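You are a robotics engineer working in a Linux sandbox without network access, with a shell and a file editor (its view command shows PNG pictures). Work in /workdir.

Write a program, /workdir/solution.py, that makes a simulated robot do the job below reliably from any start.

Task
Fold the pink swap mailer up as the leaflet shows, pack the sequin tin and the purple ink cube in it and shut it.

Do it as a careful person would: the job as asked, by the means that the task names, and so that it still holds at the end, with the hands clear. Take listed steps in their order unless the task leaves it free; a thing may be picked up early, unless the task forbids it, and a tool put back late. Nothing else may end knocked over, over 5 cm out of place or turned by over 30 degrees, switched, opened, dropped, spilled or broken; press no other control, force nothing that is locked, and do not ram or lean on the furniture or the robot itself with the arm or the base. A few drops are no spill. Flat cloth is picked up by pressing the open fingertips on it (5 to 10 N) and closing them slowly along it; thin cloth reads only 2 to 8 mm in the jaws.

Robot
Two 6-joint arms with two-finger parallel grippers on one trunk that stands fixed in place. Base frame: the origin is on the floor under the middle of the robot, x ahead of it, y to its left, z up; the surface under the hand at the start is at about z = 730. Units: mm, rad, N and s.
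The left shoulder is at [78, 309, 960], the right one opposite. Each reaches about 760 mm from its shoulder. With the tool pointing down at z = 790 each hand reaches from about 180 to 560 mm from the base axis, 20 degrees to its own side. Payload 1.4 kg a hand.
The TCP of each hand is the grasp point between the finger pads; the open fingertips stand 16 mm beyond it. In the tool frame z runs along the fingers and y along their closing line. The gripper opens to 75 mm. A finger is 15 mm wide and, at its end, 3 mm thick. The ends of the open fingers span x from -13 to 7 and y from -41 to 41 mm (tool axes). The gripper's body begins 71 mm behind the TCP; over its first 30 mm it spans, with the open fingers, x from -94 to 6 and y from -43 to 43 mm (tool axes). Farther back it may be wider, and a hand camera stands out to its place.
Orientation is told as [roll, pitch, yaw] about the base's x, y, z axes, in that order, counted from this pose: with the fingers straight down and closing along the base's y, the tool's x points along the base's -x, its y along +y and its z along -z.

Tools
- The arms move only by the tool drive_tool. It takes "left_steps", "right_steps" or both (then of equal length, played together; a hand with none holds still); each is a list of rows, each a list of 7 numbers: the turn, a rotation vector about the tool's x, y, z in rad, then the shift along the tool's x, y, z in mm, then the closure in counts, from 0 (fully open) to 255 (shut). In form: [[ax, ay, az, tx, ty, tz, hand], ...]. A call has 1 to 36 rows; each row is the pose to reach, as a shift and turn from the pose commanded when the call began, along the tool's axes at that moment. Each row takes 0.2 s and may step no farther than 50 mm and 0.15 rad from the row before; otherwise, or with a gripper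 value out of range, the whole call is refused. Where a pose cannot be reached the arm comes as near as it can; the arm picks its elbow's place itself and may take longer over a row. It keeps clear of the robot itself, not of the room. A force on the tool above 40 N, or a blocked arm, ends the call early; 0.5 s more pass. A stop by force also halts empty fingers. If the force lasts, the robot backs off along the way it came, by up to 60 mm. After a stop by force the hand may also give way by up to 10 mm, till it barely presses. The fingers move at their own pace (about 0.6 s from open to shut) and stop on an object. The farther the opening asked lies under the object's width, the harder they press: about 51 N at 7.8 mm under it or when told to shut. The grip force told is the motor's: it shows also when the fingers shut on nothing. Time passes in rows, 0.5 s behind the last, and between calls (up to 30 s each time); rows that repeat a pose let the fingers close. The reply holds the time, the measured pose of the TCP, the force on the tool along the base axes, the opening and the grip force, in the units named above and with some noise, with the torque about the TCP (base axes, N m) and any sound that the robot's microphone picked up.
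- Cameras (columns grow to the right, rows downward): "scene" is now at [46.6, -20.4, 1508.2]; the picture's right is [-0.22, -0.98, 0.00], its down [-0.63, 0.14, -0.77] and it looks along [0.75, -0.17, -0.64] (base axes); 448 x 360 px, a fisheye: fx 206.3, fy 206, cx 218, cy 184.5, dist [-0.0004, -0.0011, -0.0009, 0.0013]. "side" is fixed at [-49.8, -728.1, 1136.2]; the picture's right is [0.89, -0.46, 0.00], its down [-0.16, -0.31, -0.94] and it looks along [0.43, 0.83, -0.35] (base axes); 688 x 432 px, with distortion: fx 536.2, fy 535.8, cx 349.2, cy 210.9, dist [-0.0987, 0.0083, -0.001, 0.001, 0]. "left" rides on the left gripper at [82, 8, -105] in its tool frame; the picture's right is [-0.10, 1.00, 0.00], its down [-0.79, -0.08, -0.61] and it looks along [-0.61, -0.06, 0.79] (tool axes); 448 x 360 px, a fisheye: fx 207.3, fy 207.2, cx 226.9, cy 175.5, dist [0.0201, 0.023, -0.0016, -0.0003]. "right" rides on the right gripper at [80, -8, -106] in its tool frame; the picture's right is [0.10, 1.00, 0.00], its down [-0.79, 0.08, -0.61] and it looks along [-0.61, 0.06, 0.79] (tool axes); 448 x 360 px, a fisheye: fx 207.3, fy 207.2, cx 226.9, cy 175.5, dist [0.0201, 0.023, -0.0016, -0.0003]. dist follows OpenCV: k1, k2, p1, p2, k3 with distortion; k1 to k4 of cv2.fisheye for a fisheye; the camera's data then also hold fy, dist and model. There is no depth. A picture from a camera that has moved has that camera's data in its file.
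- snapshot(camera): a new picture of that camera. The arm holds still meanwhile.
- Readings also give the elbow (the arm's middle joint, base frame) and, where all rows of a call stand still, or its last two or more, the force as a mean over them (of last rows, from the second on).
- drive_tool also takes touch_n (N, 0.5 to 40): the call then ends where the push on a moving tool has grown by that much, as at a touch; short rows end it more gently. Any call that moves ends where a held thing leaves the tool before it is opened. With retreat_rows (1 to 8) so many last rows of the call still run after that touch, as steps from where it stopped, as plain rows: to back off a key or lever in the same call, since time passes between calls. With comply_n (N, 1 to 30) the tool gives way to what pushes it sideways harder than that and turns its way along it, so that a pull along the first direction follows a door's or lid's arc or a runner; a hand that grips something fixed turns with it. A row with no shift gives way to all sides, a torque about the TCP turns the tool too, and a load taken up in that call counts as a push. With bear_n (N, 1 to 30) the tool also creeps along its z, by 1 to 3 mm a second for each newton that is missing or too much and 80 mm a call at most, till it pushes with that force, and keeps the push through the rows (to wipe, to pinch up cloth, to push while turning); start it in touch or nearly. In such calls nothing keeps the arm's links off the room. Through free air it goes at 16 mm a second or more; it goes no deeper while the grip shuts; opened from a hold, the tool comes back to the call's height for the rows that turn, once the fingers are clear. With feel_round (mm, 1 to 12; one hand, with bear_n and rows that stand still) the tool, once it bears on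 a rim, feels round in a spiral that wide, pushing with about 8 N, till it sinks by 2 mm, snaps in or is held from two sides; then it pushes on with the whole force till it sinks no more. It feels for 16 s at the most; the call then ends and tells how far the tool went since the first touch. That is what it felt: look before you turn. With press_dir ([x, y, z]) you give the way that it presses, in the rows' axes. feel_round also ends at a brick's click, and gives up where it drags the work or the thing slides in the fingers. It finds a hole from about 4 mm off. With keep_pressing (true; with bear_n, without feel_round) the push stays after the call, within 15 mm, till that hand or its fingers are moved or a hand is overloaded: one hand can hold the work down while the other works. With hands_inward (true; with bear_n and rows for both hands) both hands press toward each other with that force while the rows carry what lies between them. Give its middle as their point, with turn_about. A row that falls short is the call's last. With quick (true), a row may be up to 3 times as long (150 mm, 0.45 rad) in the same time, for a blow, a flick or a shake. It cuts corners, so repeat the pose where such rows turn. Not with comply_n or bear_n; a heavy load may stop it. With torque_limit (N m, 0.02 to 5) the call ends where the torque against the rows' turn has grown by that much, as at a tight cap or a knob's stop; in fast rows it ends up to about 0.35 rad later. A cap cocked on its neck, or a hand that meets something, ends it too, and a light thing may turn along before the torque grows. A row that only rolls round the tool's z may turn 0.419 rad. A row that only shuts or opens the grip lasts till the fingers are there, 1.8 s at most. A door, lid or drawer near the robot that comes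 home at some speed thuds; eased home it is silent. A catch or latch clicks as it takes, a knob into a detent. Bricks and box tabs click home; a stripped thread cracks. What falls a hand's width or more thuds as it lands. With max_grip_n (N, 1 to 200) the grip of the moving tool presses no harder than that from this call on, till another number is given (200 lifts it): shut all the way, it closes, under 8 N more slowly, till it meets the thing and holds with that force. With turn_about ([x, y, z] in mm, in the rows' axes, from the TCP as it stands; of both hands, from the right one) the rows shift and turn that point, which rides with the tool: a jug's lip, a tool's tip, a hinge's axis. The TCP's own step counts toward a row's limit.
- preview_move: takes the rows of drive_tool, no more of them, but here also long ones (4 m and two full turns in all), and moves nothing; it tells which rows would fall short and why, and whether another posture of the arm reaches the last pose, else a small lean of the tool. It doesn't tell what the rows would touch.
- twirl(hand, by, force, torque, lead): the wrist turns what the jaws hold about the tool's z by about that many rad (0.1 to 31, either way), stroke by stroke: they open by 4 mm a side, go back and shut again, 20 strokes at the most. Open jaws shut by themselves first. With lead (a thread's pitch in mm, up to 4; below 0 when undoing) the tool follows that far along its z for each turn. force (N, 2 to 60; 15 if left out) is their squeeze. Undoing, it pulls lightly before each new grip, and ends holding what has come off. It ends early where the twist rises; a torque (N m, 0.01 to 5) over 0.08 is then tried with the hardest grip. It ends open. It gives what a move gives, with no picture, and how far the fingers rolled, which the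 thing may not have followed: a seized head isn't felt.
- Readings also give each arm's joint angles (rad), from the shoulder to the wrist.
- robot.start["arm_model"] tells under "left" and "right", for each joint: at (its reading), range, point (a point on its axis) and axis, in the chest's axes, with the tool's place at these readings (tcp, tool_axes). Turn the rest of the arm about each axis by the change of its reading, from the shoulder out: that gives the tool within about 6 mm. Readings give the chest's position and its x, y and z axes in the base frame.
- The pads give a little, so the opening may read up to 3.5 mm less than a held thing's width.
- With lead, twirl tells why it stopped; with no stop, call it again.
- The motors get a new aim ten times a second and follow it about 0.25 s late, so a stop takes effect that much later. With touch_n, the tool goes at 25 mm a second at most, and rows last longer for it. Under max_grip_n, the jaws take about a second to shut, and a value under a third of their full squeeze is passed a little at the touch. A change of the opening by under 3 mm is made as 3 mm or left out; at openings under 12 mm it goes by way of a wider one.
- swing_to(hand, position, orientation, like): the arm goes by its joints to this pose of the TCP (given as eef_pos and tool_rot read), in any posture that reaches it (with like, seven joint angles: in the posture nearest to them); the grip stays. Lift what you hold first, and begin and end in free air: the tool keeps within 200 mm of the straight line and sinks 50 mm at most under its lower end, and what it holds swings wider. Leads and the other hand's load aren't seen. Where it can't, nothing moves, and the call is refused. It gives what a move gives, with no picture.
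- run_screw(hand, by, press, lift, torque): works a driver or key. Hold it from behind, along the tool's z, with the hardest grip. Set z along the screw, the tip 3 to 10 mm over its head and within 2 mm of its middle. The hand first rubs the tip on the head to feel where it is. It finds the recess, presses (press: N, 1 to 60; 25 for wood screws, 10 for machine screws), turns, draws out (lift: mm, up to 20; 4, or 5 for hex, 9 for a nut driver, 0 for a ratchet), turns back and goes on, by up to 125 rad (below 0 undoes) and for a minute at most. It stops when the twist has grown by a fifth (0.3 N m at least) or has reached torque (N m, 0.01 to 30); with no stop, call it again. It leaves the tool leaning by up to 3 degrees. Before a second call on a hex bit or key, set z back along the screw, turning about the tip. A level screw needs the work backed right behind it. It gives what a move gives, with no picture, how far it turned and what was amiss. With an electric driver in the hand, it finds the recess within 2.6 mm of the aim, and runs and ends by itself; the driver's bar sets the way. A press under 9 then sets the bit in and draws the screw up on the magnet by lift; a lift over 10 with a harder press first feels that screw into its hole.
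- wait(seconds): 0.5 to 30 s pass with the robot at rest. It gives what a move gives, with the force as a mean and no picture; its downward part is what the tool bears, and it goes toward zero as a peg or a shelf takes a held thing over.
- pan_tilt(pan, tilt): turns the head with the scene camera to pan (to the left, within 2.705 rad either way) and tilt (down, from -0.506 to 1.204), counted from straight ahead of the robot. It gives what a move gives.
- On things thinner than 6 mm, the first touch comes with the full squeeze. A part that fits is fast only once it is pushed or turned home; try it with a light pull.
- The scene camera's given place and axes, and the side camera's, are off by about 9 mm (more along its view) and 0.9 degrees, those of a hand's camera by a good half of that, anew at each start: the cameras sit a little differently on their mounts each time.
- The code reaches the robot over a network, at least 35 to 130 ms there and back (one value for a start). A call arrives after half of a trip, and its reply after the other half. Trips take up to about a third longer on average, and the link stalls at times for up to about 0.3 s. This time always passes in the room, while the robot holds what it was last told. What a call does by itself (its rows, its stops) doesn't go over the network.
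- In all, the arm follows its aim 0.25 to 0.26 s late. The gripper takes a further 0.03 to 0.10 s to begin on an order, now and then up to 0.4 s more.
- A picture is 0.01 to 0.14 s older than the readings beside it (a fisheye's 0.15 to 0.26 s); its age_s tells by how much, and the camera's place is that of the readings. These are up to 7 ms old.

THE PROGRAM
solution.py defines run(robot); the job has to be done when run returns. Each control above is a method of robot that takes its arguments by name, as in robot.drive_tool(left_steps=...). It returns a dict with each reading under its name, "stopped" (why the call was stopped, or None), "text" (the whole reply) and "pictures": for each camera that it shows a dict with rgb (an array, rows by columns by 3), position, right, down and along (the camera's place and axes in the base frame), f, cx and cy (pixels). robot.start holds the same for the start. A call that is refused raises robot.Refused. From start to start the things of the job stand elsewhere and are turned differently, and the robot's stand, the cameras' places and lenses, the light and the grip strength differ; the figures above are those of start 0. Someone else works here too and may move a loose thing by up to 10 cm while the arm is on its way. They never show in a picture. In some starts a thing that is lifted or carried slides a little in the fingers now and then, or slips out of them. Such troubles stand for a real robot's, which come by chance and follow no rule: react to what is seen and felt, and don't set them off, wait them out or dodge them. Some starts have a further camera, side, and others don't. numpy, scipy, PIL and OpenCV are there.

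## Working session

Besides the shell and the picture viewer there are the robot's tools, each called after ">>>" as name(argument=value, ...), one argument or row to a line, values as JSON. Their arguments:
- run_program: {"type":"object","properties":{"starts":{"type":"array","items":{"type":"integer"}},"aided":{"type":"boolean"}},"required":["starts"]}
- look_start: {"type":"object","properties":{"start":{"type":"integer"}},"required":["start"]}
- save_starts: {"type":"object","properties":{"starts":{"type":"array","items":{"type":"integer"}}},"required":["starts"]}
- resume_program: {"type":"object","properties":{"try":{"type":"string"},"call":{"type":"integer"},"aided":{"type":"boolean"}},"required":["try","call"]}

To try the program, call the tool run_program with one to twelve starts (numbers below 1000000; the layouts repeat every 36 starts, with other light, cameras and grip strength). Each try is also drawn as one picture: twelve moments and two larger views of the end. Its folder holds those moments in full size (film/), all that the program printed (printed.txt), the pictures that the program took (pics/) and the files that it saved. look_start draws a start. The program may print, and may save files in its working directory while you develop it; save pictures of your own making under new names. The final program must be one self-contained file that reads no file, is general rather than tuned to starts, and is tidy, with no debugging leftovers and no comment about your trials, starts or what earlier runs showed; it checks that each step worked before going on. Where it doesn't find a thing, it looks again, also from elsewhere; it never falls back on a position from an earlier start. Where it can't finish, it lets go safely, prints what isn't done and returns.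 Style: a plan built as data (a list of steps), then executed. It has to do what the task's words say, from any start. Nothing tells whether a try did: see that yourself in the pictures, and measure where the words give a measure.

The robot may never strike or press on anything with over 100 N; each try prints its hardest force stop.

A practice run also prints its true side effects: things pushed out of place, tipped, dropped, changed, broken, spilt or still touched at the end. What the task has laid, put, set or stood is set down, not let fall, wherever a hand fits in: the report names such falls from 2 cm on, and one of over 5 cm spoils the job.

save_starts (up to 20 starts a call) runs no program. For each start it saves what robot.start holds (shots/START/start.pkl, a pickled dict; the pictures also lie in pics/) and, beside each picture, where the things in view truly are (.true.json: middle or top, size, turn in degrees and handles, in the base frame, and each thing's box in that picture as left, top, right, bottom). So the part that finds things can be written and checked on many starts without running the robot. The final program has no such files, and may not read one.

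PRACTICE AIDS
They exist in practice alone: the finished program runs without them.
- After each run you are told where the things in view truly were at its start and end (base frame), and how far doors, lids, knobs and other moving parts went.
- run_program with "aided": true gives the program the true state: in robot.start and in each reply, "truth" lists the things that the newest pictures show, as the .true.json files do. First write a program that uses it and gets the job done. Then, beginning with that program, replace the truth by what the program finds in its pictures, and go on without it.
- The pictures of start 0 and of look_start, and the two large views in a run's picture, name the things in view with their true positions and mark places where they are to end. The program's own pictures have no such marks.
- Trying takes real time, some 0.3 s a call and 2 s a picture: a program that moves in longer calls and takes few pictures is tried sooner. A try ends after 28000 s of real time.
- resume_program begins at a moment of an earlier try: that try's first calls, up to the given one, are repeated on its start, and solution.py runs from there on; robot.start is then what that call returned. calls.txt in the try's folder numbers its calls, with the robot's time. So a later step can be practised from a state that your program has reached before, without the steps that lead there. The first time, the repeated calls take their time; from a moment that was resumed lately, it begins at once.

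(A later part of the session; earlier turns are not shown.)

View /tmp/m.png

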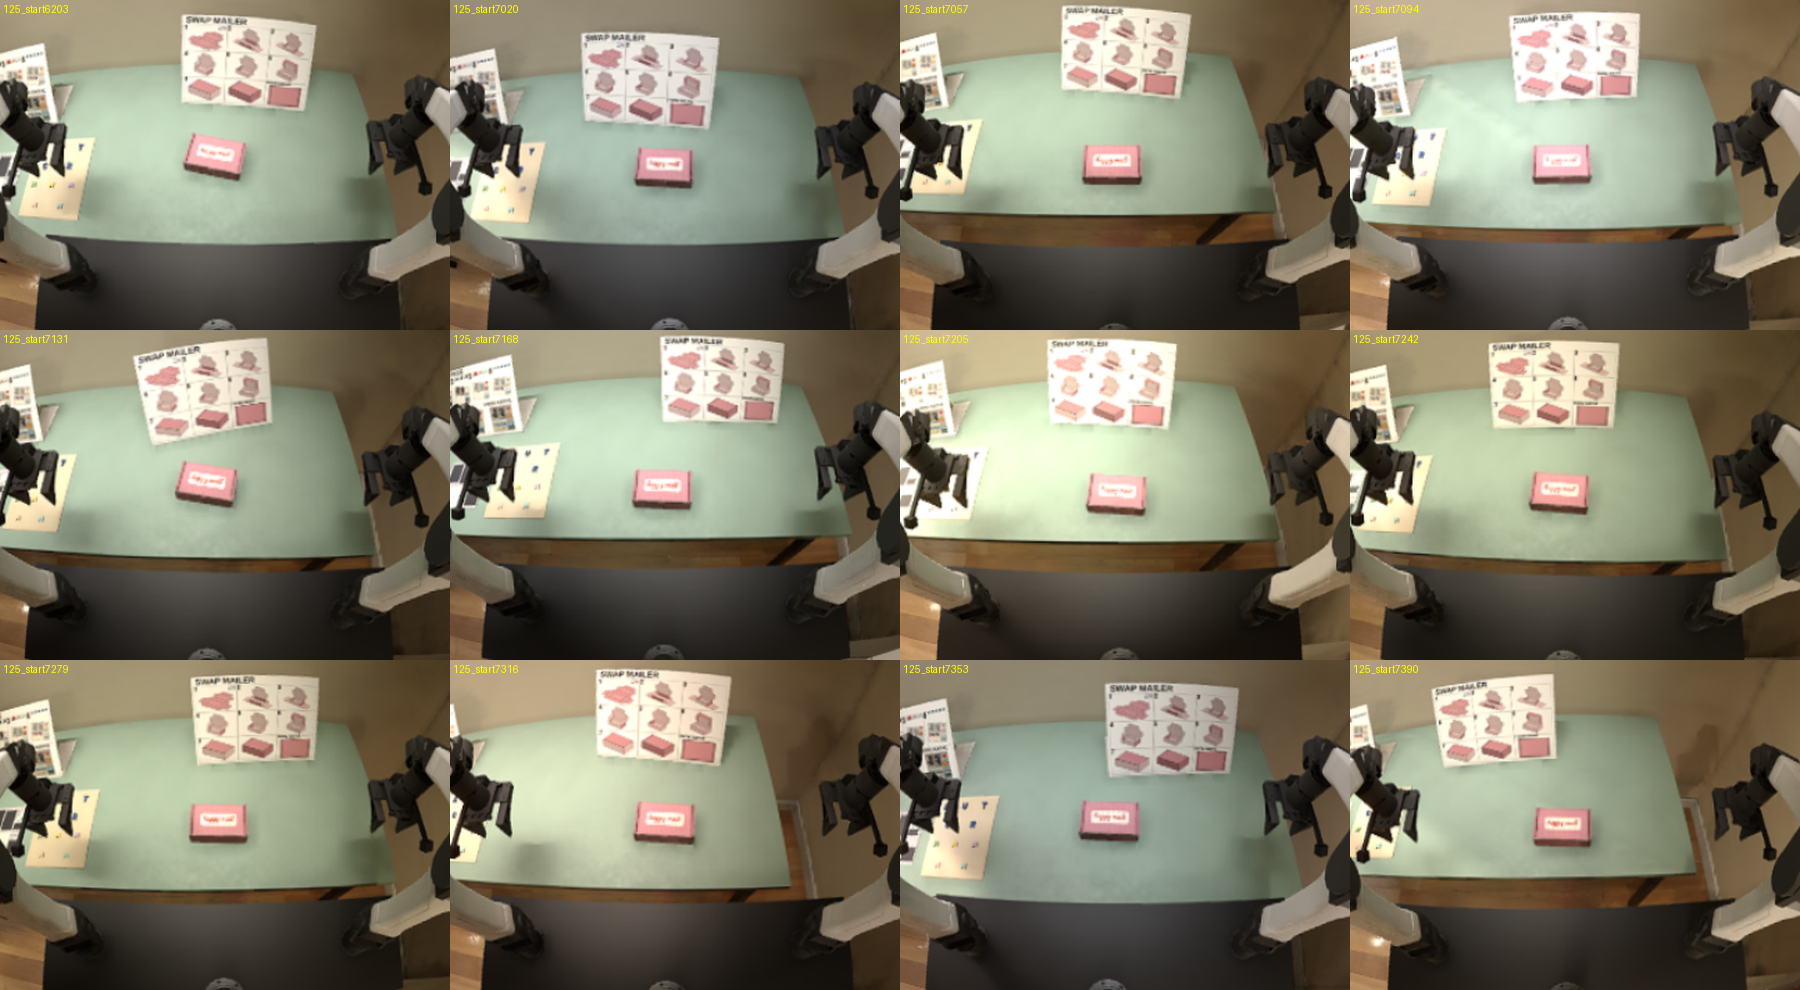

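>>> run_program(
  starts=[7908,7945,7982,8019,8056,8093,8130,8167,8204,8241,8278,8315],
)

```text
start 7908: the program ran to its end; ended at 952 s after 520 calls; force stops 0; side effects: none; picture: runs/126_start7908/film.png
truly, at the start (base frame, mm): pink swap mailer middle [556.0, -187.0, 731.0], turned 51.0 degrees; sequin tin middle [635.0, -370.0, 739.0], turned 170.0 degrees; pink swap mailer inside top [553.0, -185.0, 732.0], turned 51.0 degrees; purple ink cube middle [453.0, 155.0, 739.0], turned 139.0 degrees; teal pennant middle [432.0, 435.0, 738.0], turned -90.0 degrees; pink pennant middle [432.0, 535.0, 738.0], turned -90.0 degrees; purple pennant middle [502.0, 410.0, 738.0], turned -90.0 degrees; yellow pennant middle [502.0, 485.0, 738.0], turned -90.0 degrees; beige release board middle [537.0, 482.0, 732.0], turned -90.0 degrees; letter r sticker middle [572.0, 435.0, 738.0], turned -90.0 degrees; letter c sticker middle [572.0, 535.0, 738.0], turned -90.0 degrees; pink swap mailer left lid wing middle [382.0, -163.0, 731.0], turned to 0.0 degrees (shut 90.0, open 0.0); pink swap mailer left back ear middle [436.0, -220.0, 731.0], turned to 0.0 degrees (shut 90.0, open 0.0); pink swap mailer left inner wall middle [458.0, -310.0, 731.0], turned to -0.0 degrees (shut 90.0, open 0.0); pink swap mailer left wall top middle [474.0, -290.0, 731.0], turned to -0.0 degrees (shut 90.0, open 0.0); letter u sticker middle [642.0, 485.0, 738.0], turned -90.0 degrees
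truly, at the end (base frame, mm): pink swap mailer middle [440.0, 5.0, 731.0], turned -101.0 degrees; sequin tin middle [427.0, -19.0, 741.0], turned 177.0 degrees; pink swap mailer inside top [444.0, 5.0, 732.0], turned -101.0 degrees; purple ink cube middle [442.0, 31.0, 741.0], turned 169.0 degrees; teal pennant middle [432.0, 435.0, 738.0], turned -90.0 degrees; pink pennant middle [432.0, 535.0, 738.0], turned -90.0 degrees; purple pennant middle [502.0, 410.0, 738.0], turned -90.0 degrees; yellow pennant middle [502.0, 485.0, 738.0], turned -90.0 degrees; beige release board middle [537.0, 482.0, 732.0], turned -90.0 degrees; letter r sticker middle [572.0, 435.0, 738.0], turned -90.0 degrees; letter c sticker middle [572.0, 535.0, 738.0], turned -90.0 degrees; pink swap mailer left front ear middle [426.0, 88.0, 754.0], turned to 89.4 degrees (shut 90.0, open 0.0); pink swap mailer left wall top middle [455.0, 83.0, 779.0], turned to 89.4 degrees (shut 90.0, open 0.0); pink swap mailer right wall top middle [426.0, -72.0, 779.0], turned to 88.9 degrees (shut 90.0, open 0.0); pink swap mailer right front ear middle [397.0, -67.0, 754.0], turned to 89.4 degrees (shut 90.0, open 0.0); pink swap mailer left outer wall middle [455.0, 85.0, 755.0], turned to 89.4 degrees (shut 90.0, open 0.0)
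truly, parts that move: pink swap mailer left lid wing turns from 90 (shut) to 0 (open) degrees: 0 at the start, 0 to 166.1 on the way, 97.1 at the end; pink swap mailer left back ear turns from 90 (shut) to 0 (open) degrees: 0 at the start, -62 to 148.9 on the way, 89.4 at the end; pink swap mailer left inner wall turns from 90 (shut) to 0 (open) degrees: -0 at the start, -0.1 to 106.8 on the way, 89.7 at the end; pink swap mailer left wall top turns from 90 (shut) to 0 (open) degrees: -0 at the start, -0.3 to 103.5 on the way, 89.4 at the end; pink swap mailer left outer wall turns from 90 (shut) to 0 (open) degrees: -0 at the start, -0 to 90.5 on the way, 89.4 at the end; pink swap mailer lid turns from 90 (shut) to 0 (open) degrees: -0 at the start, -36.1 to 91 on the way, 90.9 at the end; pink swap mailer left front ear turns from 90 (shut) to 0 (open) degrees: -0 at the start, -0 to 153.8 on the way, 89.4 at the end; pink swap mailer right lid wing turns from 90 (shut) to 0 (open) degrees: 0 at the start, 0 to 165.8 on the way, 96.9 at the end
The mailer is folded, packed and shut.

start 7945: the program ran to its end; ended at 948 s after 514 calls; force stops 0; side effects: none; picture: runs/126_start7945/film.png
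truly, at the start (base frame, mm): pink swap mailer middle [363.0, 35.0, 731.0], turned -172.0 degrees; sequin tin middle [439.0, -299.0, 739.0], turned 161.0 degrees; pink swap mailer inside top [364.0, 31.0, 732.0], turned -172.0 degrees; purple ink cube middle [401.0, 377.0, 739.0], turned 115.0 degrees; pink swap mailer right lid wing middle [296.0, -128.0, 731.0], turned to 0.0 degrees (shut 90.0, open 0.0); pink swap mailer lid middle [385.0, -113.0, 731.0], turned to -0.0 degrees (shut 90.0, open 0.0); pink swap mailer front wall middle [352.0, 109.0, 731.0], turned to 0.0 degrees (shut 90.0, open 0.0); pink swap mailer right back ear middle [275.0, -52.0, 731.0], turned to 0.0 degrees (shut 90.0, open 0.0); pink swap mailer back wall middle [374.0, -40.0, 731.0], turned to -0.0 degrees (shut 90.0, open 0.0); pink swap mailer tuck flap middle [395.0, -183.0, 731.0], turned to -0.0 degrees (shut 90.0, open 0.0); pink swap mailer left front ear middle [452.0, 122.0, 731.0], turned to -0.0 degrees (shut 90.0, open 0.0); pink swap mailer right front ear middle [253.0, 93.0, 731.0], turned to -0.0 degrees (shut 90.0, open 0.0); pink swap mailer right outer wall middle [259.0, 20.0, 731.0], turned to -0.0 degrees (shut 90.0, open 0.0); pink swap mailer left lid wing middle [474.0, -101.0, 731.0], turned to 0.0 degrees (shut 90.0, open 0.0); pink swap mailer right wall top middle [233.0, 16.0, 731.0], turned to -0.0 degrees (shut 90.0, open 0.0); pink swap mailer right inner wall middle [208.0, 12.0, 731.0], turned to -0.0 degrees (shut 90.0, open 0.0)
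truly, at the end (base frame, mm): pink swap mailer middle [428.0, 8.0, 731.0], turned -93.0 degrees; sequin tin middle [423.0, -19.0, 741.0], turned 153.0 degrees; pink swap mailer inside top [432.0, 8.0, 732.0], turned -93.0 degrees; purple ink cube middle [425.0, 31.0, 741.0], turned 88.0 degrees; teal pennant middle [332.0, 535.0, 738.0], turned -90.0 degrees; purple pennant middle [402.0, 510.0, 738.0], turned -90.0 degrees; yellow pennant middle [402.0, 585.0, 738.0], turned -90.0 degrees; letter r sticker middle [472.0, 535.0, 738.0], turned -90.0 degrees; beige release board middle [437.0, 582.0, 732.0], turned -90.0 degrees; pink pennant middle [332.0, 635.0, 738.0], turned -90.0 degrees; letter t sticker middle [542.0, 510.0, 738.0], turned -90.0 degrees; letter c sticker middle [472.0, 635.0, 738.0], turned -90.0 degrees; letter u sticker middle [542.0, 585.0, 738.0], turned -90.0 degrees; pink swap mailer left wall top middle [432.0, 87.0, 779.0], turned to 90.5 degrees (shut 90.0, open 0.0); pink swap mailer left front ear middle [403.0, 89.0, 754.0], turned to 89.4 degrees (shut 90.0, open 0.0); pink swap mailer left outer wall middle [433.0, 89.0, 755.0], turned to 89.4 degrees (shut 90.0, open 0.0)
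truly, parts that move: pink swap mailer right lid wing turns from 90 (shut) to 0 (open) degrees: 0 at the start, 0 to 166.3 on the way, 97.2 at the end; pink swap mailer lid turns from 90 (shut) to 0 (open) degrees: -0 at the start, -37.3 to 90.9 on the way, 90.9 at the end; pink swap mailer front wall turns from 90 (shut) to 0 (open) degrees: 0 at the start, 0 to 90.6 on the way, 89 at the end; pink swap mailer right back ear turns from 90 (shut) to 0 (open) degrees: 0 at the start, -35.5 to 146.6 on the way, 89.4 at the end; pink swap mailer back wall turns from 90 (shut) to 0 (open) degrees: -0 at the start, -0.1 to 151.5 on the way, 91.4 at the end; pink swap mailer tuck flap turns from 90 (shut) to 0 (open) degrees: -0 at the start, -11.2 to 121.3 on the way, 88.6 at the end; pink swap mailer left front ear turns from 90 (shut) to 0 (open) degrees: -0 at the start, -0 to 153.7 on the way, 89.4 at the end; pink swap mailer right front ear turns from 90 (shut) to 0 (open) degrees: -0 at the start, -0.2 to 156.4 on the way, 89.4 at the end
The mailer is folded, packed and shut.

start 7982: the program ran to its end; ended at 963 s after 521 calls; force stops 0; side effects: none; picture: runs/126_start7982/film.png
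truly, at the start (base frame, mm): pink swap mailer middle [462.0, -137.0, 731.0], turned -116.0 degrees; sequin tin middle [380.0, -430.0, 739.0], turned 127.0 degrees; pink swap mailer inside top [465.0, -139.0, 732.0], turned -116.0 degrees; purple ink cube middle [427.0, 117.0, 739.0], turned 5.0 degrees; pink swap mailer front wall middle [395.0, -105.0, 731.0], turned to 0.0 degrees (shut 90.0, open 0.0); pink swap mailer left front ear middle [439.0, -15.0, 731.0], turned to -0.0 degrees (shut 90.0, open 0.0); pink swap mailer right front ear middle [352.0, -195.0, 731.0], turned to -0.0 degrees (shut 90.0, open 0.0); pink swap mailer left outer wall middle [507.0, -43.0, 731.0], turned to -0.0 degrees (shut 90.0, open 0.0); pink swap mailer left wall top middle [519.0, -19.0, 731.0], turned to -0.0 degrees (shut 90.0, open 0.0); pink swap mailer left inner wall middle [530.0, 4.0, 731.0], turned to -0.0 degrees (shut 90.0, open 0.0); pink swap mailer right outer wall middle [416.0, -232.0, 731.0], turned to -0.0 degrees (shut 90.0, open 0.0); pink swap mailer right wall top middle [404.0, -255.0, 731.0], turned to -0.0 degrees (shut 90.0, open 0.0); pink swap mailer right inner wall middle [393.0, -279.0, 731.0], turned to -0.0 degrees (shut 90.0, open 0.0); pink swap mailer back wall middle [529.0, -170.0, 731.0], turned to -0.0 degrees (shut 90.0, open 0.0); pink swap mailer left back ear middle [571.0, -79.0, 731.0], turned to 0.0 degrees (shut 90.0, open 0.0); pink swap mailer right back ear middle [484.0, -260.0, 731.0], turned to 0.0 degrees (shut 90.0, open 0.0)
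truly, at the end (base frame, mm): pink swap mailer middle [421.0, 8.0, 731.0], turned -93.0 degrees; sequin tin middle [414.0, -18.0, 741.0], turned 143.0 degrees; pink swap mailer inside top [425.0, 8.0, 732.0], turned -93.0 degrees; purple ink cube middle [420.0, 32.0, 741.0], turned -3.0 degrees; teal pennant middle [332.0, 435.0, 738.0], turned -90.0 degrees; purple pennant middle [402.0, 410.0, 738.0], turned -90.0 degrees; yellow pennant middle [402.0, 485.0, 738.0], turned -90.0 degrees; pink pennant middle [332.0, 535.0, 738.0], turned -90.0 degrees; beige release board middle [437.0, 482.0, 732.0], turned -90.0 degrees; letter r sticker middle [472.0, 435.0, 738.0], turned -90.0 degrees; letter c sticker middle [472.0, 535.0, 738.0], turned -90.0 degrees; letter t sticker middle [542.0, 410.0, 738.0], turned -90.0 degrees; letter u sticker middle [542.0, 485.0, 738.0], turned -90.0 degrees; pink swap mailer left wall top middle [425.0, 86.0, 779.0], turned to 88.2 degrees (shut 90.0, open 0.0); pink swap mailer left front ear middle [396.0, 88.0, 754.0], turned to 89.4 degrees (shut 90.0, open 0.0); pink swap mailer left outer wall middle [425.0, 89.0, 755.0], turned to 89.4 degrees (shut 90.0, open 0.0)
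truly, parts that move: pink swap mailer front wall turns from 90 (shut) to 0 (open) degrees: 0 at the start, 0 to 90.6 on the way, 89 at the end; pink swap mailer left front ear turns from 90 (shut) to 0 (open) degrees: -0 at the start, -0 to 154.8 on the way, 89.4 at the end; pink swap mailer right front ear turns from 90 (shut) to 0 (open) degrees: -0 at the start, -0 to 155.3 on the way, 89.4 at the end; pink swap mailer left outer wall turns from 90 (shut) to 0 (open) degrees: -0 at the start, -0.1 to 89.7 on the way, 89.4 at the end; pink swap mailer left wall top turns from 90 (shut) to 0 (open) degrees: -0 at the start, -0.9 to 101.5 on the way, 88.2 at the end; pink swap mailer left inner wall turns from 90 (shut) to 0 (open) degrees: -0 at the start, -0.7 to 106.2 on the way, 90.9 at the end; pink swap mailer right outer wall turns from 90 (shut) to 0 (open) degrees: -0 at the start, -0 to 90.5 on the way, 89.4 at the end; pink swap mailer right wall top turns from 90 (shut) to 0 (open) degrees: -0 at the start, -0 to 103.4 on the way, 87.7 at the end
The mailer is folded, packed and shut.

start 8019: the program ran to its end; ended at 960 s after 518 calls; force stops 0; side effects: none; picture: runs/126_start8019/film.png
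truly, at the start (base frame, mm): pink swap mailer middle [518.0, -6.0, 731.0], turned 136.0 degrees; sequin tin middle [459.0, -359.0, 739.0], turned -91.0 degrees; pink swap mailer inside top [515.0, -9.0, 732.0], turned 136.0 degrees; purple ink cube middle [519.0, 186.0, 739.0], turned -39.0 degrees; teal pennant middle [482.0, 485.0, 738.0], turned -90.0 degrees; pink pennant middle [482.0, 585.0, 738.0], turned -90.0 degrees; pink swap mailer tuck flap middle [364.0, -163.0, 731.0], turned to -0.0 degrees (shut 90.0, open 0.0); pink swap mailer right lid wing middle [348.0, -51.0, 731.0], turned to 0.0 degrees (shut 90.0, open 0.0); pink swap mailer lid middle [413.0, -112.0, 731.0], turned to -0.0 degrees (shut 90.0, open 0.0); yellow pennant middle [552.0, 535.0, 738.0], turned -90.0 degrees; purple pennant middle [552.0, 460.0, 738.0], turned -90.0 degrees; pink swap mailer right back ear middle [395.0, 12.0, 731.0], turned to 0.0 degrees (shut 90.0, open 0.0); pink swap mailer left lid wing middle [476.0, -177.0, 731.0], turned to 0.0 degrees (shut 90.0, open 0.0); pink swap mailer back wall middle [465.0, -60.0, 731.0], turned to -0.0 degrees (shut 90.0, open 0.0); beige release board middle [587.0, 532.0, 732.0], turned -90.0 degrees; letter r sticker middle [622.0, 485.0, 738.0], turned -90.0 degrees
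truly, at the end (base frame, mm): pink swap mailer middle [451.0, 5.0, 731.0], turned -105.0 degrees; sequin tin middle [438.0, -19.0, 741.0], turned -97.0 degrees; pink swap mailer inside top [455.0, 4.0, 732.0], turned -105.0 degrees; purple ink cube middle [456.0, 29.0, 741.0], turned -14.0 degrees; teal pennant middle [482.0, 485.0, 738.0], turned -90.0 degrees; pink pennant middle [482.0, 585.0, 738.0], turned -90.0 degrees; purple pennant middle [552.0, 460.0, 738.0], turned -90.0 degrees; yellow pennant middle [552.0, 535.0, 738.0], turned -90.0 degrees; beige release board middle [587.0, 532.0, 732.0], turned -90.0 degrees; letter r sticker middle [622.0, 485.0, 738.0], turned -90.0 degrees; pink swap mailer right wall top middle [431.0, -72.0, 779.0], turned to 88.2 degrees (shut 90.0, open 0.0); pink swap mailer left front ear middle [442.0, 88.0, 754.0], turned to 89.4 degrees (shut 90.0, open 0.0); pink swap mailer right outer wall middle [430.0, -74.0, 755.0], turned to 89.4 degrees (shut 90.0, open 0.0); pink swap mailer left wall top middle [471.0, 81.0, 779.0], turned to 88.3 degrees (shut 90.0, open 0.0); pink swap mailer right front ear middle [402.0, -64.0, 754.0], turned to 89.4 degrees (shut 90.0, open 0.0); pink swap mailer right inner wall middle [432.0, -69.0, 756.0], turned to 90.9 degrees (shut 90.0, open 0.0)
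truly, parts that move: pink swap mailer tuck flap turns from 90 (shut) to 0 (open) degrees: -0 at the start, -9.9 to 122.2 on the way, 88.5 at the end; pink swap mailer right lid wing turns from 90 (shut) to 0 (open) degrees: 0 at the start, 0 to 164.3 on the way, 96 at the end; pink swap mailer lid turns from 90 (shut) to 0 (open) degrees: -0 at the start, -38.3 to 91 on the way, 91 at the end; pink swap mailer right back ear turns from 90 (shut) to 0 (open) degrees: 0 at the start, -56.7 to 145.2 on the way, 89.4 at the end; pink swap mailer left lid wing turns from 90 (shut) to 0 (open) degrees: 0 at the start, 0 to 162.7 on the way, 95.1 at the end; pink swap mailer back wall turns from 90 (shut) to 0 (open) degrees: -0 at the start, -0.1 to 157.1 on the way, 91.4 at the end; pink swap mailer left back ear turns from 90 (shut) to 0 (open) degrees: 0 at the start, -59.1 to 144 on the way, 89.4 at the end; pink swap mailer right outer wall turns from 90 (shut) to 0 (open) degrees: -0 at the start, -0 to 90.3 on the way, 89.4 at the end
The mailer is folded, packed and shut.

start 8056: the program ran to its end; ended at 957 s after 509 calls; force stops 0; side effects: none; picture: runs/126_start8056/film.png
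truly, at the start (base frame, mm): pink swap mailer middle [439.0, 38.0, 731.0], turned 100.0 degrees; sequin tin middle [486.0, -278.0, 739.0], turned -21.0 degrees; pink swap mailer inside top [435.0, 38.0, 732.0], turned 100.0 degrees; purple ink cube middle [502.0, 332.0, 739.0], turned 163.0 degrees; pink swap mailer left lid wing middle [306.0, -76.0, 731.0], turned to 0.0 degrees (shut 90.0, open 0.0); pink swap mailer left back ear middle [384.0, -73.0, 731.0], turned to 0.0 degrees (shut 90.0, open 0.0); pink swap mailer lid middle [292.0, 13.0, 731.0], turned to -0.0 degrees (shut 90.0, open 0.0); pink swap mailer back wall middle [365.0, 25.0, 731.0], turned to -0.0 degrees (shut 90.0, open 0.0); pink swap mailer left outer wall middle [457.0, -65.0, 731.0], turned to -0.0 degrees (shut 90.0, open 0.0); pink swap mailer left wall top middle [461.0, -91.0, 731.0], turned to -0.0 degrees (shut 90.0, open 0.0); pink swap mailer left inner wall middle [466.0, -116.0, 731.0], turned to -0.0 degrees (shut 90.0, open 0.0); pink swap mailer tuck flap middle [223.0, 1.0, 731.0], turned to -0.0 degrees (shut 90.0, open 0.0); teal pennant middle [282.0, 585.0, 738.0], turned -90.0 degrees; purple pennant middle [352.0, 560.0, 738.0], turned -90.0 degrees; pink swap mailer right lid wing middle [275.0, 101.0, 731.0], turned to 0.0 degrees (shut 90.0, open 0.0); pink swap mailer left front ear middle [528.0, -48.0, 731.0], turned to -0.0 degrees (shut 90.0, open 0.0)
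truly, at the end (base frame, mm): pink swap mailer middle [423.0, 5.0, 731.0], turned -92.0 degrees; sequin tin middle [416.0, -20.0, 741.0], turned -32.0 degrees; pink swap mailer inside top [427.0, 5.0, 732.0], turned -92.0 degrees; purple ink cube middle [420.0, 30.0, 741.0], turned 178.0 degrees; purple pennant middle [352.0, 560.0, 738.0], turned -90.0 degrees; teal pennant middle [282.0, 585.0, 738.0], turned -90.0 degrees; letter r sticker middle [422.0, 585.0, 738.0], turned -90.0 degrees; yellow pennant middle [352.0, 635.0, 738.0], turned -90.0 degrees; letter t sticker middle [492.0, 560.0, 738.0], turned -90.0 degrees; beige release board middle [387.0, 632.0, 732.0], turned -90.0 degrees; pink pennant middle [282.0, 685.0, 738.0], turned -90.0 degrees; letter u sticker middle [492.0, 635.0, 738.0], turned -90.0 degrees; letter c sticker middle [422.0, 685.0, 738.0], turned -90.0 degrees; pink swap mailer left wall top middle [427.0, 84.0, 779.0], turned to 88.4 degrees (shut 90.0, open 0.0); pink swap mailer left front ear middle [397.0, 85.0, 754.0], turned to 89.4 degrees (shut 90.0, open 0.0); pink swap mailer right wall top middle [420.0, -74.0, 779.0], turned to 88.6 degrees (shut 90.0, open 0.0)
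truly, parts that move: pink swap mailer left lid wing turns from 90 (shut) to 0 (open) degrees: 0 at the start, 0 to 161.5 on the way, 94.5 at the end; pink swap mailer left back ear turns from 90 (shut) to 0 (open) degrees: 0 at the start, -60.8 to 150.5 on the way, 89.4 at the end; pink swap mailer lid turns from 90 (shut) to 0 (open) degrees: -0 at the start, -33.5 to 90.9 on the way, 90.9 at the end; pink swap mailer back wall turns from 90 (shut) to 0 (open) degrees: -0 at the start, -0.1 to 157.6 on the way, 91.4 at the end; pink swap mailer left outer wall turns from 90 (shut) to 0 (open) degrees: -0 at the start, -0 to 90.4 on the way, 89.4 at the end; pink swap mailer left wall top turns from 90 (shut) to 0 (open) degrees: -0 at the start, -0.7 to 103 on the way, 88.4 at the end; pink swap mailer left inner wall turns from 90 (shut) to 0 (open) degrees: -0 at the start, -0.5 to 108.6 on the way, 90.7 at the end; pink swap mailer tuck flap turns from 90 (shut) to 0 (open) degrees: -0 at the start, -10.8 to 120.9 on the way, 88.6 at the end
The mailer is folded, packed and shut.

start 8093: the program ran to its end; ended at 957 s after 520 calls; force stops 0; side effects: none; picture: runs/126_start8093/film.png
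truly, at the start (base frame, mm): pink swap mailer middle [465.0, -80.0, 731.0], turned -84.0 degrees; sequin tin middle [578.0, -253.0, 739.0], turned 176.0 degrees; pink swap mailer inside top [469.0, -80.0, 732.0], turned -84.0 degrees; purple ink cube middle [473.0, 266.0, 739.0], turned 49.0 degrees; pink swap mailer left front ear middle [382.0, 12.0, 731.0], turned to -0.0 degrees (shut 90.0, open 0.0); pink swap mailer left inner wall middle [449.0, 76.0, 731.0], turned to -0.0 degrees (shut 90.0, open 0.0); pink swap mailer left wall top middle [452.0, 50.0, 731.0], turned to -0.0 degrees (shut 90.0, open 0.0); pink swap mailer left outer wall middle [455.0, 24.0, 731.0], turned to -0.0 degrees (shut 90.0, open 0.0); pink swap mailer front wall middle [391.0, -88.0, 731.0], turned to 0.0 degrees (shut 90.0, open 0.0); pink swap mailer left back ear middle [528.0, 27.0, 731.0], turned to 0.0 degrees (shut 90.0, open 0.0); pink swap mailer right front ear middle [402.0, -187.0, 731.0], turned to -0.0 degrees (shut 90.0, open 0.0); pink swap mailer back wall middle [540.0, -73.0, 731.0], turned to -0.0 degrees (shut 90.0, open 0.0); pink swap mailer right outer wall middle [476.0, -185.0, 731.0], turned to -0.0 degrees (shut 90.0, open 0.0); pink swap mailer right inner wall middle [481.0, -236.0, 731.0], turned to -0.0 degrees (shut 90.0, open 0.0); pink swap mailer left lid wing middle [606.0, 24.0, 731.0], turned to 0.0 degrees (shut 90.0, open 0.0); pink swap mailer right wall top middle [478.0, -211.0, 731.0], turned to -0.0 degrees (shut 90.0, open 0.0)
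truly, at the end (base frame, mm): pink swap mailer middle [443.0, 15.0, 731.0], turned -102.0 degrees; sequin tin middle [425.0, -8.0, 741.0], turned 158.0 degrees; pink swap mailer inside top [447.0, 14.0, 732.0], turned -102.0 degrees; purple ink cube middle [443.0, 40.0, 741.0], turned 79.0 degrees; teal pennant middle [382.0, 535.0, 738.0], turned -90.0 degrees; purple pennant middle [452.0, 510.0, 738.0], turned -90.0 degrees; yellow pennant middle [452.0, 585.0, 738.0], turned -90.0 degrees; pink pennant middle [382.0, 635.0, 738.0], turned -90.0 degrees; letter r sticker middle [522.0, 535.0, 738.0], turned -90.0 degrees; beige release board middle [487.0, 582.0, 732.0], turned -90.0 degrees; letter t sticker middle [592.0, 510.0, 738.0], turned -90.0 degrees; letter c sticker middle [522.0, 635.0, 738.0], turned -90.0 degrees; pink swap mailer left front ear middle [430.0, 98.0, 754.0], turned to 89.4 degrees (shut 90.0, open 0.0); pink swap mailer right wall top middle [427.0, -62.0, 779.0], turned to 88.8 degrees (shut 90.0, open 0.0); pink swap mailer left wall top middle [459.0, 92.0, 779.0], turned to 91.6 degrees (shut 90.0, open 0.0); pink swap mailer right outer wall middle [426.0, -65.0, 755.0], turned to 89.4 degrees (shut 90.0, open 0.0)
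truly, parts that move: pink swap mailer left front ear turns from 90 (shut) to 0 (open) degrees: -0 at the start, -0 to 154.9 on the way, 89.4 at the end; pink swap mailer left inner wall turns from 90 (shut) to 0 (open) degrees: -0 at the start, -0 to 106.8 on the way, 87.5 at the end; pink swap mailer left wall top turns from 90 (shut) to 0 (open) degrees: -0 at the start, -0 to 102.9 on the way, 91.6 at the end; pink swap mailer left outer wall turns from 90 (shut) to 0 (open) degrees: -0 at the start, -0 to 90.5 on the way, 89.4 at the end; pink swap mailer front wall turns from 90 (shut) to 0 (open) degrees: 0 at the start, 0 to 91.1 on the way, 89.2 at the end; pink swap mailer left back ear turns from 90 (shut) to 0 (open) degrees: 0 at the start, -35.2 to 146.1 on the way, 89.4 at the end; pink swap mailer right front ear turns from 90 (shut) to 0 (open) degrees: -0 at the start, -0.1 to 153.6 on the way, 89.4 at the end; pink swap mailer back wall turns from 90 (shut) to 0 (open) degrees: -0 at the start, -0.1 to 151.5 on the way, 91.3 at the end
The mailer is folded, packed and shut.

start 8130: the program ran to its end; ended at 951 s after 509 calls; force stops 0; side effects: none; picture: runs/126_start8130/film.png
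truly, at the start (base frame, mm): pink swap mailer middle [407.0, 107.0, 731.0], turned 179.0 degrees; sequin tin middle [422.0, -187.0, 739.0], turned -19.0 degrees; pink swap mailer inside top [407.0, 103.0, 732.0], turned 179.0 degrees; purple ink cube middle [591.0, 332.0, 739.0], turned -96.0 degrees; teal pennant middle [332.0, 535.0, 738.0], turned -90.0 degrees; pink pennant middle [332.0, 635.0, 738.0], turned -90.0 degrees; yellow pennant middle [402.0, 585.0, 738.0], turned -90.0 degrees; purple pennant middle [402.0, 510.0, 738.0], turned -90.0 degrees; beige release board middle [437.0, 582.0, 732.0], turned -90.0 degrees; letter r sticker middle [472.0, 535.0, 738.0], turned -90.0 degrees; letter c sticker middle [472.0, 635.0, 738.0], turned -90.0 degrees; letter u sticker middle [542.0, 585.0, 738.0], turned -90.0 degrees; letter t sticker middle [542.0, 510.0, 738.0], turned -90.0 degrees; layout page middle [432.0, 850.0, 731.0], turned -90.0 degrees; pink swap mailer tuck flap middle [403.0, -113.0, 731.0], turned to -0.0 degrees (shut 90.0, open 0.0); pink swap mailer right front ear middle [308.0, 182.0, 731.0], turned to -0.0 degrees (shut 90.0, open 0.0)
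truly, at the end (base frame, mm): pink swap mailer middle [435.0, 8.0, 731.0], turned -93.0 degrees; sequin tin middle [421.0, -18.0, 741.0], turned -40.0 degrees; pink swap mailer inside top [439.0, 8.0, 732.0], turned -93.0 degrees; purple ink cube middle [425.0, 33.0, 741.0], turned -91.0 degrees; teal pennant middle [332.0, 535.0, 738.0], turned -90.0 degrees; purple pennant middle [402.0, 510.0, 738.0], turned -90.0 degrees; yellow pennant middle [402.0, 585.0, 738.0], turned -90.0 degrees; letter r sticker middle [472.0, 535.0, 738.0], turned -90.0 degrees; beige release board middle [437.0, 582.0, 732.0], turned -90.0 degrees; pink pennant middle [332.0, 635.0, 738.0], turned -90.0 degrees; letter t sticker middle [542.0, 510.0, 738.0], turned -90.0 degrees; letter c sticker middle [472.0, 635.0, 738.0], turned -90.0 degrees; letter u sticker middle [542.0, 585.0, 738.0], turned -90.0 degrees; pink swap mailer left wall top middle [439.0, 87.0, 779.0], turned to 89.0 degrees (shut 90.0, open 0.0); pink swap mailer left front ear middle [410.0, 88.0, 754.0], turned to 89.4 degrees (shut 90.0, open 0.0); pink swap mailer left outer wall middle [439.0, 89.0, 755.0], turned to 89.4 degrees (shut 90.0, open 0.0)
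truly, parts that move: pink swap mailer tuck flap turns from 90 (shut) to 0 (open) degrees: -0 at the start, -10.5 to 123.9 on the way, 88.6 at the end; pink swap mailer right front ear turns from 90 (shut) to 0 (open) degrees: -0 at the start, -0.4 to 153.2 on the way, 89.4 at the end; pink swap mailer front wall turns from 90 (shut) to 0 (open) degrees: 0 at the start, 0 to 90.8 on the way, 89.1 at the end; pink swap mailer right outer wall turns from 90 (shut) to 0 (open) degrees: -0 at the start, -0 to 90.5 on the way, 89.4 at the end; pink swap mailer right wall top turns from 90 (shut) to 0 (open) degrees: -0 at the start, -0 to 103.7 on the way, 88.8 at the end; pink swap mailer back wall turns from 90 (shut) to 0 (open) degrees: -0 at the start, -0.1 to 157.4 on the way, 91.4 at the end; pink swap mailer left back ear turns from 90 (shut) to 0 (open) degrees: 0 at the start, -59.9 to 146.8 on the way, 89.4 at the end; pink swap mailer left outer wall turns from 90 (shut) to 0 (open) degrees: -0 at the start, -0 to 90.5 on the way, 89.4 at the end
The mailer is folded, packed and shut.

start 8167: the program ran to its end; ended at 956 s after 516 calls; force stops 0; side effects: none; picture: runs/126_start8167/film.png
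truly, at the start (base frame, mm): pink swap mailer middle [434.0, -27.0, 731.0], turned -83.0 degrees; sequin tin middle [434.0, -237.0, 739.0], turned 179.0 degrees; pink swap mailer inside top [438.0, -27.0, 732.0], turned -83.0 degrees; purple ink cube middle [526.0, 233.0, 739.0], turned -145.0 degrees; teal pennant middle [382.0, 535.0, 738.0], turned -90.0 degrees; purple pennant middle [452.0, 510.0, 738.0], turned -90.0 degrees; pink pennant middle [382.0, 635.0, 738.0], turned -90.0 degrees; yellow pennant middle [452.0, 585.0, 738.0], turned -90.0 degrees; beige release board middle [487.0, 582.0, 732.0], turned -90.0 degrees; letter r sticker middle [522.0, 535.0, 738.0], turned -90.0 degrees; pink swap mailer right front ear middle [373.0, -136.0, 731.0], turned to -0.0 degrees (shut 90.0, open 0.0); pink swap mailer front wall middle [360.0, -37.0, 731.0], turned to 0.0 degrees (shut 90.0, open 0.0); letter c sticker middle [522.0, 635.0, 738.0], turned -90.0 degrees; pink swap mailer right outer wall middle [447.0, -132.0, 731.0], turned to -0.0 degrees (shut 90.0, open 0.0); pink swap mailer right wall top middle [450.0, -158.0, 731.0], turned to -0.0 degrees (shut 90.0, open 0.0); pink swap mailer right inner wall middle [453.0, -183.0, 731.0], turned to -0.0 degrees (shut 90.0, open 0.0)
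truly, at the end (base frame, mm): pink swap mailer middle [436.0, 12.0, 731.0], turned -93.0 degrees; sequin tin middle [423.0, -13.0, 741.0], turned 155.0 degrees; pink swap mailer inside top [440.0, 12.0, 732.0], turned -93.0 degrees; purple ink cube middle [424.0, 38.0, 741.0], turned 178.0 degrees; teal pennant middle [382.0, 535.0, 738.0], turned -90.0 degrees; purple pennant middle [452.0, 510.0, 738.0], turned -90.0 degrees; yellow pennant middle [452.0, 585.0, 738.0], turned -90.0 degrees; pink pennant middle [382.0, 635.0, 738.0], turned -90.0 degrees; letter r sticker middle [522.0, 535.0, 738.0], turned -90.0 degrees; beige release board middle [487.0, 582.0, 732.0], turned -90.0 degrees; letter t sticker middle [592.0, 510.0, 738.0], turned -90.0 degrees; letter c sticker middle [522.0, 635.0, 738.0], turned -90.0 degrees; pink swap mailer left wall top middle [440.0, 91.0, 779.0], turned to 88.7 degrees (shut 90.0, open 0.0); pink swap mailer left front ear middle [411.0, 92.0, 754.0], turned to 89.4 degrees (shut 90.0, open 0.0); pink swap mailer left outer wall middle [440.0, 93.0, 755.0], turned to 89.4 degrees (shut 90.0, open 0.0); pink swap mailer left inner wall middle [440.0, 88.0, 756.0], turned to 90.4 degrees (shut 90.0, open 0.0)
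truly, parts that move: pink swap mailer right front ear turns from 90 (shut) to 0 (open) degrees: -0 at the start, -0.1 to 155.2 on the way, 89.4 at the end; pink swap mailer front wall turns from 90 (shut) to 0 (open) degrees: 0 at the start, 0 to 90.8 on the way, 89 at the end; pink swap mailer right outer wall turns from 90 (shut) to 0 (open) degrees: -0 at the start, -0 to 90.5 on the way, 89.4 at the end; pink swap mailer right wall top turns from 90 (shut) to 0 (open) degrees: -0 at the start, -0 to 102.8 on the way, 88.6 at the end; pink swap mailer right inner wall turns from 90 (shut) to 0 (open) degrees: -0 at the start, -0 to 108.8 on the way, 90.5 at the end; pink swap mailer left front ear turns from 90 (shut) to 0 (open) degrees: -0 at the start, -0 to 154 on the way, 89.4 at the end; pink swap mailer left inner wall turns from 90 (shut) to 0 (open) degrees: -0 at the start, -0.3 to 107.9 on the way, 90.4 at the end; pink swap mailer left outer wall turns from 90 (shut) to 0 (open) degrees: -0 at the start, -0 to 90.5 on the way, 89.4 at the end
The mailer is folded, packed and shut.

start 8204: the program ran to its end; ended at 968 s after 509 calls; force stops 0; side effects: none; picture: runs/126_start8204/film.png
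truly, at the start (base frame, mm): pink swap mailer middle [444.0, -66.0, 731.0], turned -74.0 degrees; sequin tin middle [469.0, -313.0, 739.0], turned 29.0 degrees; pink swap mailer inside top [448.0, -65.0, 732.0], turned -74.0 degrees; purple ink cube middle [486.0, 201.0, 739.0], turned 80.0 degrees; teal pennant middle [432.0, 485.0, 738.0], turned -90.0 degrees; pink pennant middle [432.0, 585.0, 738.0], turned -90.0 degrees; purple pennant middle [502.0, 460.0, 738.0], turned -90.0 degrees; yellow pennant middle [502.0, 535.0, 738.0], turned -90.0 degrees; beige release board middle [537.0, 532.0, 732.0], turned -90.0 degrees; letter r sticker middle [572.0, 485.0, 738.0], turned -90.0 degrees; letter c sticker middle [572.0, 585.0, 738.0], turned -90.0 degrees; letter t sticker middle [642.0, 460.0, 738.0], turned -90.0 degrees; letter u sticker middle [642.0, 535.0, 738.0], turned -90.0 degrees; layout page middle [532.0, 800.0, 731.0], turned -90.0 degrees; pink swap mailer right front ear middle [401.0, -183.0, 731.0], turned to -0.0 degrees (shut 90.0, open 0.0); pink swap mailer right inner wall middle [487.0, -217.0, 731.0], turned to -0.0 degrees (shut 90.0, open 0.0)
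truly, at the end (base frame, mm): pink swap mailer middle [429.0, 8.0, 731.0], turned -92.0 degrees; sequin tin middle [421.0, -17.0, 741.0], turned 32.0 degrees; pink swap mailer inside top [433.0, 8.0, 732.0], turned -92.0 degrees; purple ink cube middle [426.0, 33.0, 741.0], turned 86.0 degrees; teal pennant middle [432.0, 485.0, 738.0], turned -90.0 degrees; purple pennant middle [502.0, 460.0, 738.0], turned -90.0 degrees; pink pennant middle [432.0, 585.0, 738.0], turned -90.0 degrees; yellow pennant middle [502.0, 535.0, 738.0], turned -90.0 degrees; beige release board middle [537.0, 532.0, 732.0], turned -90.0 degrees; letter r sticker middle [572.0, 485.0, 738.0], turned -90.0 degrees; pink swap mailer left wall top middle [431.0, 87.0, 779.0], turned to 89.3 degrees (shut 90.0, open 0.0); letter c sticker middle [572.0, 585.0, 738.0], turned -90.0 degrees; pink swap mailer left front ear middle [402.0, 88.0, 754.0], turned to 89.4 degrees (shut 90.0, open 0.0); pink swap mailer left outer wall middle [432.0, 89.0, 755.0], turned to 89.4 degrees (shut 90.0, open 0.0); pink swap mailer left inner wall middle [431.0, 84.0, 756.0], turned to 89.8 degrees (shut 90.0, open 0.0); pink swap mailer right wall top middle [426.0, -70.0, 779.0], turned to 88.7 degrees (shut 90.0, open 0.0)
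truly, parts that move: pink swap mailer right front ear turns from 90 (shut) to 0 (open) degrees: -0 at the start, -0.2 to 154 on the way, 89.4 at the end; pink swap mailer right inner wall turns from 90 (shut) to 0 (open) degrees: -0 at the start, -0 to 107.2 on the way, 90.5 at the end; pink swap mailer right wall top turns from 90 (shut) to 0 (open) degrees: -0 at the start, -0 to 103.6 on the way, 88.7 at the end; pink swap mailer right outer wall turns from 90 (shut) to 0 (open) degrees: -0 at the start, -0 to 90.5 on the way, 89.4 at the end; pink swap mailer front wall turns from 90 (shut) to 0 (open) degrees: 0 at the start, 0 to 90.7 on the way, 89 at the end; pink swap mailer left front ear turns from 90 (shut) to 0 (open) degrees: -0 at the start, -0 to 154.2 on the way, 89.4 at the end; pink swap mailer left outer wall turns from 90 (shut) to 0 (open) degrees: -0 at the start, -0.1 to 89.7 on the way, 89.4 at the end; pink swap mailer left wall top turns from 90 (shut) to 0 (open) degrees: -0 at the start, -0.1 to 100.7 on the way, 89.3 at the end
The mailer is folded, packed and shut.

start 8241: the program ran to its end; ended at 930 s after 512 calls; force stops 0; side effects: none; picture: runs/126_start8241/film.png
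truly, at the start (base frame, mm): pink swap mailer middle [441.0, 79.0, 731.0], turned -64.0 degrees; sequin tin middle [379.0, -125.0, 739.0], turned 172.0 degrees; pink swap mailer inside top [445.0, 80.0, 732.0], turned -64.0 degrees; purple ink cube middle [391.0, 367.0, 739.0], turned 115.0 degrees; teal pennant middle [382.0, 635.0, 738.0], turned -90.0 degrees; pink swap mailer right front ear middle [420.0, -44.0, 731.0], turned to -0.0 degrees (shut 90.0, open 0.0); pink pennant middle [382.0, 735.0, 738.0], turned -90.0 degrees; purple pennant middle [452.0, 610.0, 738.0], turned -90.0 degrees; pink swap mailer front wall middle [374.0, 46.0, 731.0], turned to 0.0 degrees (shut 90.0, open 0.0); yellow pennant middle [452.0, 685.0, 738.0], turned -90.0 degrees; pink swap mailer right outer wall middle [488.0, -16.0, 731.0], turned to -0.0 degrees (shut 90.0, open 0.0); pink swap mailer right wall top middle [499.0, -39.0, 731.0], turned to -0.0 degrees (shut 90.0, open 0.0); pink swap mailer right inner wall middle [510.0, -62.0, 731.0], turned to -0.0 degrees (shut 90.0, open 0.0); beige release board middle [487.0, 682.0, 732.0], turned -90.0 degrees; pink swap mailer left front ear middle [331.0, 137.0, 731.0], turned to -0.0 degrees (shut 90.0, open 0.0); letter r sticker middle [522.0, 635.0, 738.0], turned -90.0 degrees
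truly, at the end (base frame, mm): pink swap mailer middle [422.0, 8.0, 731.0], turned -92.0 degrees; sequin tin middle [413.0, -20.0, 741.0], turned 136.0 degrees; pink swap mailer inside top [426.0, 8.0, 732.0], turned -92.0 degrees; purple ink cube middle [419.0, 31.0, 741.0], turned 178.0 degrees; teal pennant middle [382.0, 635.0, 738.0], turned -90.0 degrees; purple pennant middle [452.0, 610.0, 738.0], turned -90.0 degrees; pink swap mailer left wall top middle [424.0, 87.0, 779.0], turned to 88.7 degrees (shut 90.0, open 0.0); pink swap mailer left front ear middle [394.0, 88.0, 754.0], turned to 89.4 degrees (shut 90.0, open 0.0); yellow pennant middle [452.0, 685.0, 738.0], turned -90.0 degrees; letter r sticker middle [522.0, 635.0, 738.0], turned -90.0 degrees; pink swap mailer left outer wall middle [424.0, 89.0, 755.0], turned to 89.4 degrees (shut 90.0, open 0.0); pink swap mailer right wall top middle [419.0, -70.0, 779.0], turned to 88.4 degrees (shut 90.0, open 0.0); pink swap mailer left inner wall middle [424.0, 84.0, 756.0], turned to 90.4 degrees (shut 90.0, open 0.0); pink swap mailer left lid wing middle [422.0, 79.0, 759.0], turned to 95.4 degrees (shut 90.0, open 0.0); pink swap mailer right front ear middle [390.0, -69.0, 754.0], turned to 89.4 degrees (shut 90.0, open 0.0); pink swap mailer right outer wall middle [419.0, -73.0, 755.0], turned to 89.4 degrees (shut 90.0, open 0.0)
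truly, parts that move: pink swap mailer right front ear turns from 90 (shut) to 0 (open) degrees: -0 at the start, -0.2 to 156 on the way, 89.4 at the end; pink swap mailer front wall turns from 90 (shut) to 0 (open) degrees: 0 at the start, 0 to 90.7 on the way, 89 at the end; pink swap mailer right outer wall turns from 90 (shut) to 0 (open) degrees: -0 at the start, -0 to 90.2 on the way, 89.4 at the end; pink swap mailer right wall top turns from 90 (shut) to 0 (open) degrees: -0 at the start, -0 to 101.9 on the way, 88.4 at the end; pink swap mailer right inner wall turns from 90 (shut) to 0 (open) degrees: -0 at the start, -0 to 108.3 on the way, 90.7 at the end; pink swap mailer left front ear turns from 90 (shut) to 0 (open) degrees: -0 at the start, -0 to 153.3 on the way, 89.4 at the end; pink swap mailer left inner wall turns from 90 (shut) to 0 (open) degrees: -0 at the start, -1 to 108.7 on the way, 90.4 at the end; pink swap mailer left wall top turns from 90 (shut) to 0 (open) degrees: -0 at the start, -1.1 to 102.8 on the way, 88.7 at the end
The mailer is folded, packed and shut.

start 8278: the program ran to its end; ended at 941 s after 512 calls; force stops 0; side effects: none; picture: runs/126_start8278/film.png
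truly, at the start (base frame, mm): pink swap mailer middle [487.0, -36.0, 731.0], turned -65.0 degrees; sequin tin middle [611.0, -303.0, 739.0], turned 61.0 degrees; pink swap mailer inside top [491.0, -34.0, 732.0], turned -65.0 degrees; purple ink cube middle [337.0, 223.0, 739.0], turned 175.0 degrees; pink swap mailer left front ear middle [379.0, 25.0, 731.0], turned to -0.0 degrees (shut 90.0, open 0.0); pink swap mailer left inner wall middle [422.0, 107.0, 731.0], turned to -0.0 degrees (shut 90.0, open 0.0); pink swap mailer left wall top middle [432.0, 84.0, 731.0], turned to -0.0 degrees (shut 90.0, open 0.0); pink swap mailer left outer wall middle [443.0, 60.0, 731.0], turned to -0.0 degrees (shut 90.0, open 0.0); pink swap mailer front wall middle [419.0, -67.0, 731.0], turned to 0.0 degrees (shut 90.0, open 0.0); pink swap mailer left back ear middle [512.0, 86.0, 731.0], turned to 0.0 degrees (shut 90.0, open 0.0); pink swap mailer back wall middle [555.0, -4.0, 731.0], turned to -0.0 degrees (shut 90.0, open 0.0); pink swap mailer left lid wing middle [587.0, 109.0, 731.0], turned to 0.0 degrees (shut 90.0, open 0.0); pink swap mailer right front ear middle [463.0, -158.0, 731.0], turned to -0.0 degrees (shut 90.0, open 0.0); pink swap mailer right outer wall middle [531.0, -131.0, 731.0], turned to -0.0 degrees (shut 90.0, open 0.0); pink swap mailer lid middle [622.0, 27.0, 731.0], turned to -0.0 degrees (shut 90.0, open 0.0); pink swap mailer right wall top middle [542.0, -155.0, 731.0], turned to -0.0 degrees (shut 90.0, open 0.0)
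truly, at the end (base frame, mm): pink swap mailer middle [422.0, 0.0, 731.0], turned -94.0 degrees; sequin tin middle [410.0, -24.0, 741.0], turned 59.0 degrees; pink swap mailer inside top [426.0, 0.0, 732.0], turned -94.0 degrees; purple ink cube middle [416.0, 27.0, 741.0], turned 87.0 degrees; letter t sticker middle [200.0, 426.0, 738.0], turned -45.0 degrees; letter r sticker middle [132.0, 394.0, 738.0], turned -45.0 degrees; letter u sticker middle [146.0, 479.0, 738.0], turned -45.0 degrees; purple pennant middle [100.0, 327.0, 738.0], turned -45.0 degrees; beige release board middle [74.0, 402.0, 732.0], turned -45.0 degrees; pink swap mailer left wall top middle [427.0, 79.0, 779.0], turned to 89.0 degrees (shut 90.0, open 0.0); pink swap mailer left front ear middle [398.0, 80.0, 754.0], turned to 89.4 degrees (shut 90.0, open 0.0); pink swap mailer left outer wall middle [427.0, 81.0, 755.0], turned to 89.4 degrees (shut 90.0, open 0.0); pink swap mailer right wall top middle [417.0, -79.0, 779.0], turned to 89.2 degrees (shut 90.0, open 0.0); pink swap mailer left inner wall middle [427.0, 76.0, 756.0], turned to 90.1 degrees (shut 90.0, open 0.0); pink swap mailer left lid wing middle [426.0, 71.0, 759.0], turned to 94.8 degrees (shut 90.0, open 0.0); pink swap mailer right front ear middle [388.0, -76.0, 754.0], turned to 89.4 degrees (shut 90.0, open 0.0)
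truly, parts that move: pink swap mailer left front ear turns from 90 (shut) to 0 (open) degrees: -0 at the start, -0 to 153.2 on the way, 89.4 at the end; pink swap mailer left inner wall turns from 90 (shut) to 0 (open) degrees: -0 at the start, -0.5 to 108 on the way, 90.1 at the end; pink swap mailer left wall top turns from 90 (shut) to 0 (open) degrees: -0 at the start, -0.6 to 102.9 on the way, 89 at the end; pink swap mailer left outer wall turns from 90 (shut) to 0 (open) degrees: -0 at the start, -0 to 90.4 on the way, 89.4 at the end; pink swap mailer front wall turns from 90 (shut) to 0 (open) degrees: 0 at the start, 0 to 90.7 on the way, 89.1 at the end; pink swap mailer left back ear turns from 90 (shut) to 0 (open) degrees: 0 at the start, -60.1 to 147 on the way, 89.4 at the end; pink swap mailer back wall turns from 90 (shut) to 0 (open) degrees: -0 at the start, -0.1 to 157.4 on the way, 91.4 at the end; pink swap mailer left lid wing turns from 90 (shut) to 0 (open) degrees: 0 at the start, 0 to 162.4 on the way, 94.8 at the end
The mailer is folded, packed and shut.

start 8315: the program ran to its end; ended at 920 s after 500 calls; force stops 0; side effects: none; picture: runs/126_start8315/film.png
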